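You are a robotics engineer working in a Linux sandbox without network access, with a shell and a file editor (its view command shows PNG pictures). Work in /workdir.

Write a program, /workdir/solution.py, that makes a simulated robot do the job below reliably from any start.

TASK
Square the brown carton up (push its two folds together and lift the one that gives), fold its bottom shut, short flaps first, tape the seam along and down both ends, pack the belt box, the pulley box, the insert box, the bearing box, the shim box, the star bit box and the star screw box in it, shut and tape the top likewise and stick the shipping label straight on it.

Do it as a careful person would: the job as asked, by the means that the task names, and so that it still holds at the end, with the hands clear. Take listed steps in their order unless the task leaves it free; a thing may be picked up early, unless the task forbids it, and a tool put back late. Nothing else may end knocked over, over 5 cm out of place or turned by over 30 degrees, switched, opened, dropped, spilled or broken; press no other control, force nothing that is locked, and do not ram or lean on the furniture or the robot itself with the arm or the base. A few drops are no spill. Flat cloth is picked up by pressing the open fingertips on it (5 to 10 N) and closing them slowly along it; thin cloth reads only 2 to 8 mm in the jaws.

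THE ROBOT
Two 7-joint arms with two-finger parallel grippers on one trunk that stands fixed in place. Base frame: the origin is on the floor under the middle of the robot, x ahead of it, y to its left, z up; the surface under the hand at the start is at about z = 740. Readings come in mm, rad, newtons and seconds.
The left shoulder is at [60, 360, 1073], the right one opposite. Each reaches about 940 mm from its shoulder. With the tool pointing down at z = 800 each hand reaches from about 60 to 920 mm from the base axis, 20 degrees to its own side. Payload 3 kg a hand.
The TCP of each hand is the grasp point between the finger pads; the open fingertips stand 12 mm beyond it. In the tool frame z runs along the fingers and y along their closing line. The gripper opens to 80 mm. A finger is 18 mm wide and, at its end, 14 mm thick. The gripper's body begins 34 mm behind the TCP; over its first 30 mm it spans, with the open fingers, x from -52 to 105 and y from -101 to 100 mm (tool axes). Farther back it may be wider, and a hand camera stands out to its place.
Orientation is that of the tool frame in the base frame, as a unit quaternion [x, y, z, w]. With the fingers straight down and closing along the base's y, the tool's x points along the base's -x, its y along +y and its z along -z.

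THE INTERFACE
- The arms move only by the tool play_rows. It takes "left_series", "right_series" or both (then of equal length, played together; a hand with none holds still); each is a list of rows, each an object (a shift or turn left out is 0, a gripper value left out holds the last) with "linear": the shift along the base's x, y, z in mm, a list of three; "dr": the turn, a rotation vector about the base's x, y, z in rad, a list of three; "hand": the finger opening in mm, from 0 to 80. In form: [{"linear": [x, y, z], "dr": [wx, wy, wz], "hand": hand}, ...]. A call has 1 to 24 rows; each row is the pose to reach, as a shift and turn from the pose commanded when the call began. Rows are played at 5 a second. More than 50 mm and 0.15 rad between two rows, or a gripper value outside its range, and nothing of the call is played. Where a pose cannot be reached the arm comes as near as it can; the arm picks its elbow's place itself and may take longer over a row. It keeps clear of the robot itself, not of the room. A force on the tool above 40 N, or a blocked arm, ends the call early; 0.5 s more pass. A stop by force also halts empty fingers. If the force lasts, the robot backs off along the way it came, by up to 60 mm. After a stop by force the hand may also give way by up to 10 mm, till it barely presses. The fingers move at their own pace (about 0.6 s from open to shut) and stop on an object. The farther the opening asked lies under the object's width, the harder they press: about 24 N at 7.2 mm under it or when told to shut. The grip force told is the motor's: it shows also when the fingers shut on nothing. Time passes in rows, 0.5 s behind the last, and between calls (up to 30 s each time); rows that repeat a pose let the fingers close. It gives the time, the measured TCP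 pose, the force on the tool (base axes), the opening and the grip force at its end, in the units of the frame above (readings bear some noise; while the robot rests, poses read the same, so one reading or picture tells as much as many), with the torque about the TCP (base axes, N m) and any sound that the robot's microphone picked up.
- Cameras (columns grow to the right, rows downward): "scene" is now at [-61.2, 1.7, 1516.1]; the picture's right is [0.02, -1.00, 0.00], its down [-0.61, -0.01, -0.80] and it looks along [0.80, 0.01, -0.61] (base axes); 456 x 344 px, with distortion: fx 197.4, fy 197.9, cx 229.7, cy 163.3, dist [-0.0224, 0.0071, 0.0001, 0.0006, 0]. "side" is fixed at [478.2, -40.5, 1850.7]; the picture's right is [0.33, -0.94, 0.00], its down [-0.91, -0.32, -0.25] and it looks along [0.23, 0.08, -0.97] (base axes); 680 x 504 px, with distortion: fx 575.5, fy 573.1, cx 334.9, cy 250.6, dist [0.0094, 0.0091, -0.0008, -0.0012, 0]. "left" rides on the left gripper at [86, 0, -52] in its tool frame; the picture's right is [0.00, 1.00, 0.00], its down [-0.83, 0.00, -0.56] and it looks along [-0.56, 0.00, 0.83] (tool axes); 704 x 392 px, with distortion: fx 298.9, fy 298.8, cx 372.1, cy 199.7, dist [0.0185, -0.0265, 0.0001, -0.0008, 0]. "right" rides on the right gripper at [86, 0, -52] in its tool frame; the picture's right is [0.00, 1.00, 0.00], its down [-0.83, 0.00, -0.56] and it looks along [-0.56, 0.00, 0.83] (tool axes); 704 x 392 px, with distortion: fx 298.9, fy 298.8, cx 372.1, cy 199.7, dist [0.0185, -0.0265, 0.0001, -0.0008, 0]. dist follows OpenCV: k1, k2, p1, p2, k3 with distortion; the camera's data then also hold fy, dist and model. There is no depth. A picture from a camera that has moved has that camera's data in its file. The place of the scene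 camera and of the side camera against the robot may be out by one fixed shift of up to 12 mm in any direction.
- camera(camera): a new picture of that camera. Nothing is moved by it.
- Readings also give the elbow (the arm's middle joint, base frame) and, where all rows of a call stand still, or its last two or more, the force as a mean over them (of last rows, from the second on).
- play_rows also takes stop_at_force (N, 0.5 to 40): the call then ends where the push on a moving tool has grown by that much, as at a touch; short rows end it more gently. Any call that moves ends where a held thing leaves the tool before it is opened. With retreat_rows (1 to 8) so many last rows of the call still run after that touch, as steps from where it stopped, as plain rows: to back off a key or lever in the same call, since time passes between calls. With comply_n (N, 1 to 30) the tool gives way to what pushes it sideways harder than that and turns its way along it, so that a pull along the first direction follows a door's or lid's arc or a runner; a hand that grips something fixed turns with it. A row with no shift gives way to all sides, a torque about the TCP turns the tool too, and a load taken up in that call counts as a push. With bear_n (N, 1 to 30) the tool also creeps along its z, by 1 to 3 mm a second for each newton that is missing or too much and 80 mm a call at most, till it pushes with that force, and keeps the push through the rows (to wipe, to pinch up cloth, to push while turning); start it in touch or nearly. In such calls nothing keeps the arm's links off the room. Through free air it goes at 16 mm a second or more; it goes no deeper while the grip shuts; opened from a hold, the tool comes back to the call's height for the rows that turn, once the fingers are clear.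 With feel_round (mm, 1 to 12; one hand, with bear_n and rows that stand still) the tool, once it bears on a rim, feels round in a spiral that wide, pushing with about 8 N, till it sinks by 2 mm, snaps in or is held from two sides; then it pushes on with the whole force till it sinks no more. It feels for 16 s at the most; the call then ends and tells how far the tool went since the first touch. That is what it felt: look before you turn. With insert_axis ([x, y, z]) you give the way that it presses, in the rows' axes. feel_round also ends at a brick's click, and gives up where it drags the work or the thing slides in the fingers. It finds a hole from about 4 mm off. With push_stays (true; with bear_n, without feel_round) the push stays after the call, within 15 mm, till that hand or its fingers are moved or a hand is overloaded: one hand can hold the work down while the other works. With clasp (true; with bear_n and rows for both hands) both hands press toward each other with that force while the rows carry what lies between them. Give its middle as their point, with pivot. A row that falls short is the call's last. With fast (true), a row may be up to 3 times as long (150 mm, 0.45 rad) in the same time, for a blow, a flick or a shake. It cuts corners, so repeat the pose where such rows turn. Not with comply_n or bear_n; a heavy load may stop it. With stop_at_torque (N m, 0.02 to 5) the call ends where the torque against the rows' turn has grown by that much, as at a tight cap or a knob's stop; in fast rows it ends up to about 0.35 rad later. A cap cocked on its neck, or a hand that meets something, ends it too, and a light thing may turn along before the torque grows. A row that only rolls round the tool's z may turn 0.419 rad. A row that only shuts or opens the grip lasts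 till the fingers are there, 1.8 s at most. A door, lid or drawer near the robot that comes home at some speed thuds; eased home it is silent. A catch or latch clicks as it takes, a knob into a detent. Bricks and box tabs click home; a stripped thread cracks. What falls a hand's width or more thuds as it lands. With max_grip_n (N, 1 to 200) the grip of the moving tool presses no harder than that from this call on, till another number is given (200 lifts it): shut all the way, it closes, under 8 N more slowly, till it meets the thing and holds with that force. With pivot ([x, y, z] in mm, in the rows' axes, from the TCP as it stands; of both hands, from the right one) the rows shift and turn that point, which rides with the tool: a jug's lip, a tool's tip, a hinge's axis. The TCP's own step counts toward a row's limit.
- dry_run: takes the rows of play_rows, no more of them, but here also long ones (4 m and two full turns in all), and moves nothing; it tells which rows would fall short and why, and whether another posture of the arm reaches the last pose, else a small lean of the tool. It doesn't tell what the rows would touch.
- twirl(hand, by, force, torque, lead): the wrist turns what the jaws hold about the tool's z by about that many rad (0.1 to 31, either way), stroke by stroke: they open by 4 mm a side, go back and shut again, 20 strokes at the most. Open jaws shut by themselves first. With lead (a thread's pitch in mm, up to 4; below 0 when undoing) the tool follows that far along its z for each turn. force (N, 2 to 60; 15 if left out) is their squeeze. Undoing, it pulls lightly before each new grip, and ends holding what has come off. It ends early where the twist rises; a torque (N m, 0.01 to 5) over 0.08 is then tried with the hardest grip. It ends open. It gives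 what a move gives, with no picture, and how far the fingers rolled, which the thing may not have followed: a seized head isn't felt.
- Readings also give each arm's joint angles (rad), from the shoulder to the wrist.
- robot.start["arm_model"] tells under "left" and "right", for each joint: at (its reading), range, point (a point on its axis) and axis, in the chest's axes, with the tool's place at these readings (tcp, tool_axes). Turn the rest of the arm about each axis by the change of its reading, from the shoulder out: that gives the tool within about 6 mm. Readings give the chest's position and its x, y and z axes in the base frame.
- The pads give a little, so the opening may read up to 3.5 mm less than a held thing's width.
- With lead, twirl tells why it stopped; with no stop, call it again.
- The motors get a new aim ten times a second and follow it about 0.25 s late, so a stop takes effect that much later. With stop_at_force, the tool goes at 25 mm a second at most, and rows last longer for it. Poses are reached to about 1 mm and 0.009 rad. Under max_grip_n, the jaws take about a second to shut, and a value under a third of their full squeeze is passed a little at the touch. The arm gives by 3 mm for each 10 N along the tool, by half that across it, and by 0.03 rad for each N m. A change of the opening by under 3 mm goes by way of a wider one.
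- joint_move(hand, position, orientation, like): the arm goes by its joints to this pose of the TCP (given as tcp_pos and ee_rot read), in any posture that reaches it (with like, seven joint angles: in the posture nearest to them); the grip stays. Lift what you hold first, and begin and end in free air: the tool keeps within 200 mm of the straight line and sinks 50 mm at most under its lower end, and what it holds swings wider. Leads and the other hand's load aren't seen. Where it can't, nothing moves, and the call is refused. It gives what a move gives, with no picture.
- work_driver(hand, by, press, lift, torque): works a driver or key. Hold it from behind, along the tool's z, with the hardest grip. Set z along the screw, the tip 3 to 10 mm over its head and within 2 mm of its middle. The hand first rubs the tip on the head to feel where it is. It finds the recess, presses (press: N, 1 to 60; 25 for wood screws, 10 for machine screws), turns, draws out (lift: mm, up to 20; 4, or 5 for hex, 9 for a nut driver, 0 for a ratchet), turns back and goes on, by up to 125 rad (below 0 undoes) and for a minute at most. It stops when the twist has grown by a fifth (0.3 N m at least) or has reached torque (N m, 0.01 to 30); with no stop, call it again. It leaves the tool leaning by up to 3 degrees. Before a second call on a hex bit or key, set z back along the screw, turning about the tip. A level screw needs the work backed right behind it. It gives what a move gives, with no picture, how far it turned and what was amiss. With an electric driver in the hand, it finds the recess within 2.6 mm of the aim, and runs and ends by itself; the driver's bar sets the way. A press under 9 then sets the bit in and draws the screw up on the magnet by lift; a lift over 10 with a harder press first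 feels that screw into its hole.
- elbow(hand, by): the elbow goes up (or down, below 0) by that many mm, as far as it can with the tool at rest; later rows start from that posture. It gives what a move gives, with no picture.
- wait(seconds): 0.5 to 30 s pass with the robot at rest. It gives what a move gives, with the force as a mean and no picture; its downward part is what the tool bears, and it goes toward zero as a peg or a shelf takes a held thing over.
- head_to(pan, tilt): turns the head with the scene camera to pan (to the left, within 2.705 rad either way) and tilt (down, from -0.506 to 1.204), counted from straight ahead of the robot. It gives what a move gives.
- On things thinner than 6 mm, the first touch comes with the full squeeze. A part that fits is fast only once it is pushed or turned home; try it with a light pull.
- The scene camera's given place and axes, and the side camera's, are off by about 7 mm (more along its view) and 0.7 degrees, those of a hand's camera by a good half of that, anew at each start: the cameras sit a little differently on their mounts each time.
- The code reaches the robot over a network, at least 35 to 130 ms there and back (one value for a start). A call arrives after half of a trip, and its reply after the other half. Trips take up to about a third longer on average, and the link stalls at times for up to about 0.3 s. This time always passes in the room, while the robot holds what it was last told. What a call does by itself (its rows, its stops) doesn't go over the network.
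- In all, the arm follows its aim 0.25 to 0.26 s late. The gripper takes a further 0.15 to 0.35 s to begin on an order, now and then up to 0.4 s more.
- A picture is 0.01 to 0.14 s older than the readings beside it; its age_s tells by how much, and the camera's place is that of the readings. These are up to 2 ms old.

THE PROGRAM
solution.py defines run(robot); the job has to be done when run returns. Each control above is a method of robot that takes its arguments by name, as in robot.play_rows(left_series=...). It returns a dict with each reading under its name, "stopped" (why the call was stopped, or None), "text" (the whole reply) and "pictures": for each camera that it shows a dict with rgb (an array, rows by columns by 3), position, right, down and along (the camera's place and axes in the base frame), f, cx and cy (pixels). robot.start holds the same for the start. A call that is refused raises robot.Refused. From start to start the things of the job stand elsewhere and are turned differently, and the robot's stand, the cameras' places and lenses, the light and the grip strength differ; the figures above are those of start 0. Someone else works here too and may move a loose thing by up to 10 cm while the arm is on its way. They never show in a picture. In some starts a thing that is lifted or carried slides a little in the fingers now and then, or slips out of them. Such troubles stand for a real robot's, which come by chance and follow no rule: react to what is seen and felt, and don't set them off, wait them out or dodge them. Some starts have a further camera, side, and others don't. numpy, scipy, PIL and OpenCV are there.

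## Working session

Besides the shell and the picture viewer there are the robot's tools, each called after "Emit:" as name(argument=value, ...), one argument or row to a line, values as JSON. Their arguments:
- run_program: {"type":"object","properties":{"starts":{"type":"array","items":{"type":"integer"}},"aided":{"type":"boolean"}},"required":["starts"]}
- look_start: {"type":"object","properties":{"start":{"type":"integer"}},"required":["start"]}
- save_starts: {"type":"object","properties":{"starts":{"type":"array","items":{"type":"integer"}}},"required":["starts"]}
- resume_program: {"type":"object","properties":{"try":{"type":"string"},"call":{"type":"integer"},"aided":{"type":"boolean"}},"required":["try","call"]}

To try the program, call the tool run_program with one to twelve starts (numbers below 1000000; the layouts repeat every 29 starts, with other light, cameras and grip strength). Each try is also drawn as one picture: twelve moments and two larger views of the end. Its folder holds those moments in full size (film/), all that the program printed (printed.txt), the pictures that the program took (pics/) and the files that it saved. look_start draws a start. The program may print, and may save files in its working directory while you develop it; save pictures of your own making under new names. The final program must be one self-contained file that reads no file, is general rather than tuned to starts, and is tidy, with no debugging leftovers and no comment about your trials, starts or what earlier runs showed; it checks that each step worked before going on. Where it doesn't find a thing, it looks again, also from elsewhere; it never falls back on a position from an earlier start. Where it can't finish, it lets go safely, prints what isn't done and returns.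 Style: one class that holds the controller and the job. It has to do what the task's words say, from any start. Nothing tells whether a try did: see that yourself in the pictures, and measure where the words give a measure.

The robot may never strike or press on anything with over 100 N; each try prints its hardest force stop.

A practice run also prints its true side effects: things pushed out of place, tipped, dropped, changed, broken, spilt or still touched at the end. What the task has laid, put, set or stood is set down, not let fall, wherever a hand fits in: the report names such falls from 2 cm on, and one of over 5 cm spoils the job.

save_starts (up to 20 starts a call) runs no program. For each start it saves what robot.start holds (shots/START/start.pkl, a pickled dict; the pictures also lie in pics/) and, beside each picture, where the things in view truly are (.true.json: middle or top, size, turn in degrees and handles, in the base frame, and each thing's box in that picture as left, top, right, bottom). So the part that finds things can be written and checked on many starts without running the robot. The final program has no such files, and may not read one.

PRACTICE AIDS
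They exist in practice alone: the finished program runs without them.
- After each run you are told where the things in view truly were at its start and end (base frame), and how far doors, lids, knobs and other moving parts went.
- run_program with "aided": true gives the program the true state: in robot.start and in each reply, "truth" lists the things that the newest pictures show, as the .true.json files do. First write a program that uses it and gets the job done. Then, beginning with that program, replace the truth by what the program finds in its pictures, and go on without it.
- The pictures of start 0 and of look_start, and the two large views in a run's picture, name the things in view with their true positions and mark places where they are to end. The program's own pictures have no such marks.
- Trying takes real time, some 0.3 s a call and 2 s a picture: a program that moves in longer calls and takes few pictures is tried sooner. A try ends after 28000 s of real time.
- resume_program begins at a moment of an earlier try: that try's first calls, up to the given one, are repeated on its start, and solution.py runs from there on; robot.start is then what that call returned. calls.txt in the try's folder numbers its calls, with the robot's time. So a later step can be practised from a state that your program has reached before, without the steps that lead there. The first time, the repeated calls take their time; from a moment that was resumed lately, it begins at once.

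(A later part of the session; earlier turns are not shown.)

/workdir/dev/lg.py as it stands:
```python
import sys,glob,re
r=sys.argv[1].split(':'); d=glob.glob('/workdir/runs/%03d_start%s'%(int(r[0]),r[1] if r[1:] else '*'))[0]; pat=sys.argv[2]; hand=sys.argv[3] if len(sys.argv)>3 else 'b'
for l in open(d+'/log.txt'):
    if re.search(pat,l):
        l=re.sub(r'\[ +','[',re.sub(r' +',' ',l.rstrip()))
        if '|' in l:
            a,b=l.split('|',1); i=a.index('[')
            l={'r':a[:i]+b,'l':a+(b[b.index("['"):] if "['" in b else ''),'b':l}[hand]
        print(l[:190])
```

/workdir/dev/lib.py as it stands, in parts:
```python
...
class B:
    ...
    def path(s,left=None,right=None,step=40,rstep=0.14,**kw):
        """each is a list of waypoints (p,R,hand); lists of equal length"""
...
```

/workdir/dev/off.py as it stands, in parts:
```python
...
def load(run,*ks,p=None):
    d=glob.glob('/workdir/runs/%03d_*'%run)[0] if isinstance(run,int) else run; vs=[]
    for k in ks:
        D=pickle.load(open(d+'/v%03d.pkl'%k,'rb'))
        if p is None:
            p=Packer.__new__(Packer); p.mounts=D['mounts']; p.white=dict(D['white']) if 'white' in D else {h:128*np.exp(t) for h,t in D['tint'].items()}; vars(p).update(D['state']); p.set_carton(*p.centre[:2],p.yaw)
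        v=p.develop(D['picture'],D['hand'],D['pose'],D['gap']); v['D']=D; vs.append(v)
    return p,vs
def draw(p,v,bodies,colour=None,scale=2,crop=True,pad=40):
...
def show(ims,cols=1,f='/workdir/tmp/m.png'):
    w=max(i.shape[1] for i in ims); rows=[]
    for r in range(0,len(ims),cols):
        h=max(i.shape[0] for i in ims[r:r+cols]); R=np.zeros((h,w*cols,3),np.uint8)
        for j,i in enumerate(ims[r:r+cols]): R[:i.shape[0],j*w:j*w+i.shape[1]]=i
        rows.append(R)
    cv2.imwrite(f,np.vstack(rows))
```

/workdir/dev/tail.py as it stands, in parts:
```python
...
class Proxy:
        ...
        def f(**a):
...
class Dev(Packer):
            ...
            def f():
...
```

```bash
cd /workdir; for s in 29 30 32 33 58 60 62; do python3 dev/lg.py 88:$s 'lift_fold:59' b | cut -c1-150; done; echo; for s in 36 58 60; do echo "-- $s"; python3 dev/lg.py 88:$s '' r | sed -n '/== 17/,$p' | grep -v -E 'press|look' | head -$([ $s = 60 ] && echo 30 || echo 9) | cut -c1-150; done
```

```text
45 lift_fold:591 t63 [608.5 205.2 753.9] F[-2.1 21.3 2.5] g39.9 | [612.2 -177.8 827.1] F[-0.1 -21.3 7.4] g39.8 Tz-0.21
46 lift_fold:591 t68 [607.7 205.4 753.3] F[-1. 10.5 1.1] g39.9 | [611.3 -129.9 884. ] F[-2.1 -8.9 10. ] g39.8 Tz-0.03
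47 lift_fold:591 t69 [607.4 205.2 753.4] F[1.1 10.3 -1.7] g39.9 | [611.1 -126.4 886.6] F[-0.8 -9.3 7.9] g39.8 Tz-0.10
48 lift_fold:593 t72 [607.2 205.2 753.4] F[0.4 10.3 -1.4] g39.9 | [611.2 -126.3 886.7] F[-0. -9.5 8.6] g39.8 Tz-0.12
49 lift_fold:594 t77 [606.6 208.6 753.9] F[0.6 -0.5 -0.1] g39.9 | [609.2 -173.5 836.6] F[0. 0.2 0.8] g39.8 Tz-0.03
50 lift_fold:594 t80 [607.2 222.6 753.9] F[-0.4 -0.1 0. ] g39.9 | [610. -193.7 826.7] F[-0.1 0.7 -0.4] g39.8 Tz-0.02
51 lift_fold:595 t81 [605.1 222.7 901. ] F[0.3 0.4 -1.4] g39.9 | [610.7 -194.5 900.4] F[-0.3 0.1 -0.8] g39.8 Tz-0.04
45 lift_fold:591 t61 [609.5 205.2 754.6] F[1.9 22.7 0.2] g40.0 | [608.2 -177.8 826.7] F[-0.4 -21.4 8.4] g39.8 Tz-0.29
46 lift_fold:591 t67 [608.2 205.4 754.1] F[1.1 12.6 0. ] g40.0 | [608. -130.3 883.9] F[-1. -10.3 9.7] g39.4 Tz-0.09
47 lift_fold:591 t68 [608.1 205.2 753.9] F[0.8 13.6 -1.6] g40.0 | [607.7 -126.4 886.8] F[-0.9 -10. 9. ] g39.4 Tz-0.10
48 lift_fold:593 t70 [608.1 205.2 753.9] F[0.8 12.6 -0. ] g40.0 | [607.7 -126.3 886.9] F[-0.4 -9.9 9.4] g39.4 Tz-0.14
49 lift_fold:594 t76 [608.4 208.4 754.7] F[-0.2 -0.5 -0.8] g40.0 | [605.7 -175.3 837.1] F[0.4 -1. -0.1] g39.5 Tz0.02
50 lift_fold:594 t78 [607.7 224. 754.1] F[0.2 -0.7 0.3] g40.0 | [606.1 -196.2 827.2] F[0.4 -0.2 -0.1] g39.5 Tz-0.00
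51 lift_fold:595 t79 [609.2 222.9 899.5] F[-0.4 0.6 0.1] g40.0 | [604.9 -196.4 900.2] F[0.4 0.2 -0.8] g39.5 Tz0.03
45 lift_fold:591 t65 [608.5 205.7 754.3] F[1.6 20.8 2.5] g39.9 | [612.5 -177.3 826.6] F[1. -21.8 8.4] g39.9 Tz-0.21
46 lift_fold:591 t70 [607.2 205.9 753.7] F[1.4 10.6 -1.4] g39.9 | [611.3 -130.1 883.4] F[0.8 -9. 9.2] g39.9 Tz-0.05
47 lift_fold:591 t71 [607.8 205.9 753.6] F[0.3 12.1 -0.4] g39.9 | [610.9 -125.9 886.8] F[0.3 -9.2 7.3] g39.9 Tz-0.01
48 lift_fold:593 t74 [607.5 205.7 753.6] F[0.2 11.3 -1.5] g39.9 | [611. -125.8 887. ] F[0.6 -9.3 7.3] g39.9 Tz-0.01
49 lift_fold:594 t79 [606. 208.4 753.9] F[0.5 -0.2 -0.9] g39.9 | [610.5 -175.1 836.6] F[0.5 -0.5 -0.1] g39.9 Tz-0.01
50 lift_fold:594 t82 [606.1 224.5 753.2] F[0. 0.2 -0.2] g39.9 | [610.4 -196.4 828.3] F[-0.6 -0.1 -0.3] g39.9 Tz-0.02
51 lift_fold:595 t83 [606.4 224.4 898.9] F[0.2 0.8 -0.6] g39.9 | [609.6 -196.3 899.1] F[0.7 0.1 -0.2] g39.9 Tz0.02
45 lift_fold:591 t64 [609.3 206.8 753.8] F[-0.6 21.8 1.8] g40.0 | [610.2 -176.1 827.1] F[0. -21.4 8.7] g40.0 Tz-0.18
46 lift_fold:591 t69 [608.5 206.6 753.3] F[0.6 12.6 -1.4] g40.0 | [609.6 -128.7 883.8] F[-0.1 -8.6 8.9] g40.0 Tz-0.06
47 lift_fold:591 t70 [608.6 206.6 753.4] F[1.4 12.4 -1.5] g40.0 | [609.5 -125.1 886.5] F[0.9 -10.5 7.5] g40.0 Tz-0.03
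48 lift_fold:593 t73 [608.5 206.4 753.3] F[0.4 12.3 -1.4] g40.0 | [609.4 -125.1 886.7] F[0.6 -10. 7.9] g40.0 Tz-0.01
49 lift_fold:594 t78 [607.4 209.2 753.7] F[-0.7 0.3 0.4] g39.6 | [607.5 -173.1 836.3] F[0.6 -0.6 1.4] g40.0 Tz-0.04
50 lift_fold:594 t80 [607.7 223.9 753.9] F[0.2 0. 0.3] g39.6 | [607.2 -193.5 827.4] F[-1.1 0.5 0.3] g40.0 Tz0.03
51 lift_fold:595 t82 [607.2 224.3 899.4] F[-0.9 -1.1 0.4] g39.6 | [607.4 -194.1 899.9] F[-0.1 -0.3 -0.4] g40.0 Tz0.01
45 lift_fold:591 t64 [610.3 206.1 754.5] F[-1.2 23.2 1.5] g39.8 | [609.6 -175.9 828.4] F[-1.7 -22.5 9.8] g40.1 Tz-0.32
46 lift_fold:591 t70 [609. 206.1 753.7] F[0.7 12.6 -0.3] g39.8 | [609.1 -128.7 884.3] F[-1. -7.9 8.4] g40.0 Tz-0.09
47 lift_fold:591 t71 [608.9 206.2 753.6] F[-0.2 12.2 -0.7] g39.8 | [609. -125.2 886.7] F[-1.2 -9.8 9. ] g40.0 Tz-0.09
48 lift_fold:593 t73 [608.9 206.1 753.6] F[0.4 11.9 -0.2] g39.8 | [609.1 -125.1 886.9] F[-1.2 -9.9 9.2] g40.0 Tz-0.14
49 lift_fold:594 t79 [608.9 210. 754.1] F[-1.1 0.7 0.5] g39.8 | [607.1 -174. 837.9] F[0.2 -0.1 0.1] g40.0 Tz0.02
50 lift_fold:594 t81 [609. 224.8 753.3] F[0.6 -0.1 0.2] g39.8 | [607.5 -194.5 827.4] F[0.1 -0.6 0.4] g40.0 Tz0.00
51 lift_fold:595 t82 [608.6 225.4 899.8] F[-0.2 0.2 -0.2] g39.8 | [606.4 -194.7 899.9] F[0.3 0. -1. ] g40.0 Tz-0.01
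45 lift_fold:591 t64 [610. 205.7 754.1] F[-1.4 21.4 1.4] g39.9 | [612.5 -177.4 826.6] F[0.1 -22.1 9.4] g40.1 Tz-0.18
46 lift_fold:591 t69 [609.2 205.4 753.6] F[0.9 11.9 -1.9] g39.9 | [611.8 -130.4 883.6] F[1.2 -8.8 9.9] g40.1 Tz-0.11
47 lift_fold:591 t70 [608.9 205.4 753.7] F[1. 10.7 -0.5] g39.9 | [611.8 -126.3 886.5] F[0.6 -10.4 9.3] g40.1 Tz-0.06
48 lift_fold:593 t73 [608.9 205.3 753.6] F[0.7 10.7 -1.4] g39.9 | [611.8 -126.2 886.5] F[0.6 -10. 8.8] g40.1 Tz-0.04
49 lift_fold:594 t78 [608.7 209. 754.1] F[-0.5 0.3 -0.3] g39.9 | [610.7 -173.9 836.5] F[0.7 0.1 0.4] g40.1 Tz-0.01
50 lift_fold:594 t80 [609.3 222.7 754.2] F[1.2 -1.6 1. ] g39.9 | [610.2 -194.4 826. ] F[-1. -0.1 -0.5] g40.1 Tz0.03
51 lift_fold:595 t82 [609.3 223.2 900.7] F[0.6 0.2 -0.1] g39.9 | [610.3 -194.4 898.7] F[-0.7 0.1 -0.5] g40.1 Tz0.01
45 lift_fold:591 t61 [607.8 204.9 753.3] F[0.2 21.4 -1.1] g40.2 | [610.7 -177.5 827.4] F[-1.7 -21.8 8.7] g39.8 Tz-0.23
46 lift_fold:591 t66 [607.7 204.9 753.2] F[-0.5 11.2 0.5] g40.2 | [610.2 -130.8 883.4] F[1. -9.2 8.1] g39.8 Tz-0.11
47 lift_fold:591 t67 [607.7 205. 753.3] F[1.5 11.5 0.2] g40.2 | [610. -127. 886.3] F[-2.2 -9.8 7.7] g39.8 Tz-0.09
48 lift_fold:593 t70 [607.7 205. 753.3] F[1. 11.1 0.3] g40.2 | [610.1 -126.9 886.4] F[-1. -9.9 7.4] g39.8 Tz-0.07
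49 lift_fold:594 t75 [606.8 207.4 753.8] F[0.2 -1.3 -0.1] g40.2 | [608.9 -174.9 837.1] F[-0.6 0.5 0.9] g39.7 Tz-0.02
50 lift_fold:594 t77 [606.8 222. 753.6] F[-0.1 -0.2 0.3] g40.2 | [609.7 -195.7 827.2] F[0.2 -0.3 0.5] g39.7 Tz0.00
51 lift_fold:595 t78 [604.9 220.4 899.4] F[-0.6 0.1 -0.4] g40.2 | [608.9 -194.5 899.4] F[-0.4 0.8 -1.2] g39.7 Tz-0.02

-- 36
== 17 the label
548 seek:438 t999  [760.3 -351.3 1028.4] F[-0.7 -0.2 -0.3] g53.6 Tz-0.02
 shipping label v73 [845.4 -379.4 180.2] err [0.4 0.6 0.2] m0.97
551 take_label:1057 t1003  [721.1 -380. 901.2] F[-0.7 0.1 -1.6] g53.6 Tz0.03
552 reach:261 t1005  [731.4 -380.1 884.6] F[0.3 0.3 -0.6] g53.6 Tz0.02 ['right hand out of reach, approached as far as the arm can: row 1 (row 1: join
553 withdraw:1123 t1006  [716.2 -379.9 918.2] F[0.1 -0.6 1.5] g53.6 Tz-0.02
554 withdraw:1124 t1007  [716.4 -379.4 1060.6] F[0.3 0.5 0. ] g53.6 Tz-0.01
555 park:1128 t1011  [716.8 -378.8 1059.9] F[0.2 -0.8 0.7] g53.6 Tz0.00
556 park:1128 t1013  [560. -329.9 1100. ] F[-0.7 -0.9 -0.4] g53.6 Tz0.00
-- 58
== 17 the label
507 seek:438 t941  [757.7 -349.3 1030.3] F[-0.3 -0.4 -0.2] g54.1 Tz-0.02
 shipping label v67 [811. -417.4 5.4] err [1. 1.6 0.4] m0.97
510 take_label:1057 t945  [686.3 -428.6 901.8] F[0. 0.2 -0.2] g54.1 Tz0.00
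511 reach:261 t948  [725.6 -427.2 837.2] F[0.4 1.2 0.7] g54.1 Tz-0.01
512 reach:261 t950  [766.7 -421.6 837.1] F[0.2 -0.2 -1. ] g54.1 Tz0.02
513 take_label:1060 t952  [764.4 -421.8 838.9] F[-4.4 -0.3 0.3] g0.1 Tz-0.12 ['stopped in row 1 (right hand): the force on the tool passed its limit a
514 open_idle_fingers:1118 t953  [763.6 -421.9 837.2] F[0.1 -0. -0.1] g15.1 Tz-0.05
515 withdraw:1123 t954  [748.2 -422.2 869.3] F[-0.3 -0.6 -0.4] g15.1 Tz-0.05
-- 60
== 17 the label
509 seek:438 t938  [759.5 -351.8 1029.4] F[0.6 -1.2 0.5] g54.2 Tz-0.01
 shipping label v67 [884.5 -399.4 178.2] err [-0.5 0.6 0.2] m0.99
512 take_label:1057 t942  [758.9 -396.3 900.9] F[0.3 -0.4 -0.8] g54.2 Tz-0.01
513 reach:261 t946  [799.8 -396.8 835.6] F[0.3 0.6 -0.1] g54.2 Tz-0.03
514 reach:261 t948  [839.5 -398.1 835.3] F[0. -0.5 0. ] g54.2 Tz-0.02
515 take_label:1060 t950  [840.3 -397.8 836. ] F[-0.5 -0.1 -0. ] g1.9 Tz-0.01
516 take_label:1061 t953  [789. -396.6 921.4] F[0.3 0.2 -0.9] g2.3 Tz-0.01
517 take_label:1062 t955  [658.9 -250.8 1000.3] F[0.7 0. -0.4] g3.0 Tz-0.02
518 lay_label:1078 t958  [589.7 -30.5 914.9] F[-0.3 -0.2 0. ] g6.8 Tz0.02
519 lay_label:1079 t961  [569.9 -25.6 876.5] F[-0.1 0.5 0.3] g9.1 Tz0.03
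520 lay_label:1080 t963  [569.7 -25.3 875.9] F[0.4 -0.7 -0.2] g9.1 Tz-0.00 ['left hand out of reach, approached as far as the arm can: row 7 (row 7: t
528 lay_label:1082 t974  [575.3 -28.6 871.5] F[4.2 -1. -3.7] g19.5 Tz-0.09
529 lay_label:1083 t979  [527. -12.5 885.6] F[-0.1 0.3 -0.1] g16.4 Tz0.00
530 lay_label:1084 t982  [599.3 -300.1 998.6] F[0. -0.2 0.9] g16.4 Tz0.01
531 lay_label:1085 t983  [600.2 -300.6 998.4] F[0.5 0.6 -0.3] g16.4 Tz0.04
539 stick_label:1105 t992  [600.2 -300.6 998.4] F[-0.3 0. 0.1] g16.4 Tz-0.03
547 stick_label:1105 t1000  [600.4 -300.8 998.3] F[-0.3 -0.3 0.9] g16.4 Tz-0.00
553 stick_label:1105 t1007  [600.4 -300.8 998.3] F[-0.2 0. -0.6] g16.4 Tz-0.02
554 stick_label:1106 t1008  [600.4 -300.7 998.3] F[-0.5 -0.8 -0.8] g16.4 Tz0.02
555 watch:664 t1010  [620.3 -163.8 1068. ] F[-0.4 -0.9 -0.1] g80.1 Tz0.02
 stand v69 [664.3 -15.9 -17.5] [87.5 118.6 88.4 81.8] err [-1.7 0.1 -0.5] true [89.8 89.8 89.9 90.1] m0.75
 shipping label v68 [552.9 -65.5 17. ] err [-0.1 0.5 -1. ] m1.00
 shipping label v69 [554. -67.1 18.7] err [1. -1.1 0.7] m1.00
561 park:1128 t1016  [620. -163.5 1067.8] F[-0.1 0.4 0.3] g80.1 Tz0.02
562 park:1128 t1020  [560.1 -329.9 1100.2] F[-0.7 0.5 -0.3] g80.1 Tz-0.01
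== again
== 17 the label
563 watch:664 t1022  [617.6 -163.9 1069.2] F[1. -0.4 -0.4] g80.1 Tz0.02
 stand v71 [664.3 -15.9 -17.6] [103.5 118.6 88.8 105.8] err [-1.7 0.1 -0.6] true [89.8 89.8 89.9 90.1] m0.71
```

```bash
cd /workdir; python3 dev/lg.py 88:62 '' b | sed -n '/== 6/,$p' | head -16 | cut -c1-150; python3 dev/lg.py 88:33 '' b | sed -n '/== 6/,$p' | head -12 | cut -c1-150; tail -3 runs/088_start62/calls.txt | cut -c1-300; ls runs/088_start60 | tail -3
```

```text
== 6 opening the top
241 watch:664 t434 [702.1 137.8 1066.6] F[0.6 0.1 -0.2] g79.5 | [612.1 -157.6 1069.7] F[0.7 -0.4 0.8] g79.9 Tz0.01
242 look:313 t435 [702. 137.7 1066.4] F[-0.1 -0. 0.1] g79.5 | [612.1 -157.6 1069.6] F[0.2 0.1 0.4] g79.9 Tz-0.02
244 look:313 t436 [702. 137.8 1066.4] F[0.1 0.2 0. ] g79.5 | [612.1 -157.6 1069.6] F[-0.1 -0.2 0. ] g79.9 Tz-0.02
 stand v35 [658. -9.2 -17.2] [2.2 1.1 3.7 3.1] err [-1. 0.8 -0.2] true [0.1 -0. 1.5 0. ] m0.85
247 spread_short_flaps:711 t441 [574.5 17.2 961.6] F[-0.1 -0.6 0.4] g0.1 | [741.2 -34.7 963.9] F[0.1 0.8 0.5] g0.0 Tz-0.04
248 spread_short_flaps:712 t442 [574.4 17.1 954.4] F[0.1 -0.4 0.1] g0.1 | [741.2 -34.7 939.3] F[0. 1.2 0.7] g0.0 Tz0.02 ['left hand out of reach, appr
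249 open_idle_fingers:1118 t444 [574.5 17. 954.4] F[0.2 -0. -0. ] g15.9 | [741.1 -34.6 939.4] F[0.1 0. -0.3] g0.0 Tz-0.02
250 open_idle_fingers:1118 t445 [574.5 17. 954.4] F[-0.2 -0.2 -0.2] g15.9 | [741.1 -34.6 939.3] F[0. -0.1 0.1] g16.1 Tz0.02
251 withdraw:1123 t446 [572.7 16.8 993.6] F[-0.3 0.5 0.3] g15.9 | [740.9 -35.4 978.4] F[0. -0.3 0.3] g16.1 Tz0.02
252 withdraw:1124 t448 [572.4 17.2 1056. ] F[-0.1 0. 0. ] g15.9 | [741.3 -37. 1059.7] F[-0.3 0.5 0.2] g16.1 Tz0.02
253 park:1128 t451 [559.9 330.4 1099.9] F[0.8 0.7 0.1] g15.9 | [741.4 -37. 1059.8] F[-1.1 0.1 -0.5] g16.1 Tz0.02
254 park:1128 t455 [560.2 329.8 1100. ] F[0. -0.1 0.7] g15.9 | [560. -329.4 1100. ] F[0.4 1. 0.7] g16.1 Tz-0.01
== again
== 6 opening the top
255 watch:664 t457 [704.7 138.1 1068.3] F[0.8 -0.9 0.3] g80.2 | [611.9 -158.3 1069.6] F[-0.1 -0.5 0.5] g80.2 Tz0.01
== 6 opening the top
238 watch:664 t444 [703. 137.2 1068.2] F[0. 0.1 0.1] g80.2 | [613.6 -157.4 1068.3] F[-0.2 0.6 -0.5] g79.9 Tz0.00
239 look:313 t445 [703. 137.2 1068.3] F[-0.2 -0.1 0.1] g80.2 | [613.6 -157.4 1068.3] F[0. 0.1 -0. ] g79.9 Tz-0.01
241 look:313 t446 [703. 137.2 1068.2] F[-0.2 -0.2 -0.2] g80.2 | [613.6 -157.4 1068.3] F[-0.1 0. 0.2] g79.9 Tz-0.01
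 stand v35 [658.8 -10. -17. ] [0.8 1. 4.1 1.9] err [-2.2 0. 0. ] true [0.1 -0.1 1.2 0.4] m0.85
244 spread_short_flaps:711 t450 [573.4 13.8 962.8] F[-0.3 -0.8 -0.6] g0.0 | [742.3 -34.4 962.7] F[0.2 0.3 -0.2] g0.1 Tz0.02
245 spread_short_flaps:712 t453 [573.6 14.4 914. ] F[0.7 0.4 -0.3] g0.0 | [742. -35.5 912.4] F[-0.2 0.5 -0.4] g0.1 Tz0.00
246 spread_short_flaps:713 t457 [491. 39.7 843.7] F[1.4 -0.6 3.8] g0.0 | [790.2 -48.7 899. ] F[-2.2 1.8 2.1] g0.1 Tz-0.03
247 spread_short_flaps:715 t468 [490.6 39.9 843.2] F[1.5 -0.5 3.2] g0.0 | [790.3 -48.8 898.9] F[-2.1 1.4 2.8] g0.1 Tz-0.05
248 spread_short_flaps:716 t470 [519.3 30.1 896.5] F[0. 0.5 0.1] g0.0 | [754.8 -38.6 913.7] F[-0.5 0.7 -0.2] g0.1 Tz0.01
249 spread_short_flaps:717 t472 [588.4 135.9 1003.6] F[0.1 1.3 0.4] g0.0 | [710.1 -150.3 1003.4] F[-0.4 0.2 -0.3] g0.1 Tz-0.04
250 watch:664 t474 [703.4 137.3 1069. ] F[0.8 0.2 -0.2] g79.6 | [613.7 -157.6 1068.6] F[0.3 0.2 0. ] g80.0 Tz0.00
291 505.6 s play_rows
292 507.4 s joint_move
293 510.2 s joint_move
v082.pkl
v083.pkl
v084.pkl
```

```bash
cd /workdir; ls dev; python3 - <<'E'
import sys; sys.path.insert(0,'dev')
from off import *
import glob
ims=[]
for d,back in (('088_start29',(3,)),('088_start31',(3,2)),('088_start60',None)):
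    fs=sorted(glob.glob('runs/%s/v*.pkl'%d)); ks=[int(f[-7:-4]) for f in fs]
    ks=[ks[-b] for b in back] if back else [69]
    p,vs=load('runs/'+d,*ks)
    ims+=[draw(p,v,None,scale=1) for v in vs]
show(ims,2)
E
python3 dev/lg.py 88:34 'lift_fold|lying' b | sed -n '15,30p' | cut -c1-150;  for s in 29:33[01] 36:33[12] 33:43[34] 31:2[12][890]; do python3 dev/lg.py 88:${s%:*} "^${s#*:} " b | cut -c1-150; done; python3 dev/lg.py 88:36 "insert box" b
```

```text
e1.py
e10.py
e11.py
e12.py
e13.py
e14.py
e15.py
e16.py
e17.py
e18.py
e19.py
e2.py
e20.py
e21.py
e22.py
e23.py
e24.py
e25.py
e26.py
e27.py
e28.py
e29.py
e3.py
e30.py
e31.py
e4.py
e5.py
e6.py
e7.py
e8.py
e9.py
job.py
kin.py
lg.py
lib.py
main.py
main_088.py
mk.py
mk.sh
off.py
tail.py
tb.py
vis.py
x1.py
x2.py
x3.py
x4.py
x5.py
51 watch_lying:542 t77 [606.7 174. 997.8] F[0.8 0.7 0.1] g80.2 | [607.3 -164.5 998.9] F[0.1 -0.7 -0.2] g79.9 Tz-0.00
 lying v12 [609.3 87.3 -90.2 3.5] err [1.3 -1.7 -0.2 1.5] m0.71
57 lift_fold:582 t81 [610.4 215.9 785.3] F[0. 0.1 1. ] g39.9 | [606.8 -203.6 788.5] F[-0.7 0.3 0.6] g40.2 Tz-0.00
58 lift_fold:583 t83 [610.7 216.7 757.3] F[0.3 0.1 -0.6] g39.9 | [607.1 -202.9 762.3] F[0.3 -0.7 0.5] g40.2 Tz-0.01
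59 lift_fold:584 t84 [610.7 216.8 753.8] F[-0.3 0.3 0.1] g39.9 | [608. -202.8 757.1] F[0.8 -0.1 -0.3] g40.2 Tz0.00
60 lift_fold:587 t87 [610.3 206.6 753. ] F[0. 14.6 1.2] g39.9 | [609.2 -193.4 757.2] F[-0.4 -13.8 1.1] g40.2 Tz-0.17
61 lift_fold:587 t88 [610.7 206.3 753.1] F[0. 25.9 0.2] g39.9 | [609.6 -193.3 757.5] F[-0.1 -25.8 0.2] g40.2 Tz-0.21
62 lift_fold:587 t90 [610.9 206.3 753.3] F[-0.4 27. 2.1] g39.9 | [609.4 -193.2 757.3] F[0.3 -27.3 1.7] g40.2 Tz-0.20
63 lift_fold:587 t91 [610.8 206.4 753.3] F[-0.4 26.5 1.9] g39.9 | [609.9 -193.2 757.4] F[-1. -27.5 2. ] g40.2 Tz-0.23
64 lift_fold:591 t96 [610.2 207.3 753.1] F[-1.5 22. 0. ] g39.9 | [610.5 -175.6 827.1] F[-2.3 -20.4 8.8] g40.2 Tz-0.25
65 lift_fold:591 t102 [609.9 206.8 753.2] F[1.6 11.8 -1.8] g39.9 | [610.5 -127.9 884.3] F[0.6 -8.6 10.2] g40.2 Tz-0.04
66 lift_fold:591 t103 [609.9 207. 753.3] F[1.1 11.9 -1.9] g39.9 | [610.4 -124.5 886.6] F[1.3 -9.2 7.7] g40.2 Tz-0.06
67 lift_fold:593 t105 [609.8 206.9 753.3] F[0.8 11.4 -1.5] g39.9 | [610.2 -124.4 886.7] F[0.7 -10.5 7.3] g40.2 Tz-0.08
68 lift_fold:594 t110 [609.8 210.7 754.2] F[-0.3 0.6 0.3] g39.9 | [608.7 -172.4 837.1] F[-0.4 0.1 -0.4] g40.2 Tz-0.02
69 lift_fold:594 t113 [610. 226.1 754.1] F[-0.5 -0.4 -0.1] g39.9 | [608.4 -193.8 826.6] F[-0.9 0.4 0.2] g40.2 Tz-0.01
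70 lift_fold:595 t114 [611.2 227.2 902.3] F[0.1 -0.7 -0.5] g39.9 | [607.7 -193. 900.8] F[-0.2 -1. -0.9] g40.2 Tz0.00
330 pack:1029 t607 [607.2 413.9 760.1] F[0.1 -0.1 0.2] g43.5 | [560.1 -399.8 1100.7] F[-0. 0.2 -0.1] g79.7 Tz0.04
331 pack:1038 t611 [672.9 15.2 976.1] F[0.1 -1.8 -0.8] g0.0 | [560.7 -400.6 1101. ] F[1.1 0.9 -1. ] g79.7 Tz-0.01 ['heard: thud', 'stopped in row 19 (
331 pack:1029 t602 [625.4 310.7 760.2] F[-0.2 0.1 -0.1] g41.7 | [559.4 -400.6 1101.8] F[-0. 0.1 -0.1] g80.0 Tz-0.00
332 pack:1038 t604 [607.7 309.8 946.7] F[0.5 -1.8 1.1] g0.2 | [558.6 -401. 1101.9] F[-1.4 -0.6 0.4] g80.0 Tz-0.02 ['stopped in row 7 (left hand): the 
433 grip_handle:798 t809 [702.2 129.6 1068.5] F[-0. -0. 0.] g79.8 | [707.1 -257.8 768. ] F[0.2 -0.2 -0.1] g22.0 Tz0.04
434 take_gun:819 t811 [701.7 129.2 1068.8] F[-0.9 -0.5 -0.2] g79.8 | [690.9 -259.9 897.3] F[-0.1 -1.2 1.6] g0.0 Tz0.02 ['stopped in row 9 (right hand)
210 roll:867 t401 [685. 47.7 938.6] F[3. -1.5 14.2] g79.7 | [377.4 104.9 905.7] F[-5.9 3.2 -3.6] g22.0 Tz0.15
218 cut_tape:934 t422 [683.8 128.8 1089.4] F[-0.4 0.5 1.7] g80.2 | [489.4 57.5 1211. ] F[0.6 1. -3.5] g21.7 Tz0.08
219 put_back:296 t423 [683.9 128.8 1089.4] F[0.1 -0.1 -0.1] g80.2 | [489.9 56.8 1211. ] F[0.3 -0.2 -4. ] g21.7 Tz0.14
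220 put_back:297 t427 [684.3 129.2 1088.9] F[-0.9 0.6 -0.9] g80.2 | [692.8 -265.4 1090.8] F[-0.5 0.4 -0.2] g0.3 Tz-0.01 ['heard: thud', 'stopped in ro
== 9 packing the insert box
 insert box v46 [624.4 316. 92.7] err [-0.6 1. -0.3] m1.00
 insert box v47 [625.8 315.6 92.9] err [0.8 0.6 -0.1] m0.98
== 9 packing the insert box
 insert box v50 [623. 315.4 92.2] err [-1. 1.4 0.2] m1.00
 insert box v51 [623.2 313.8 92.2] err [-0.8 -0.2 0.2] m0.99
```

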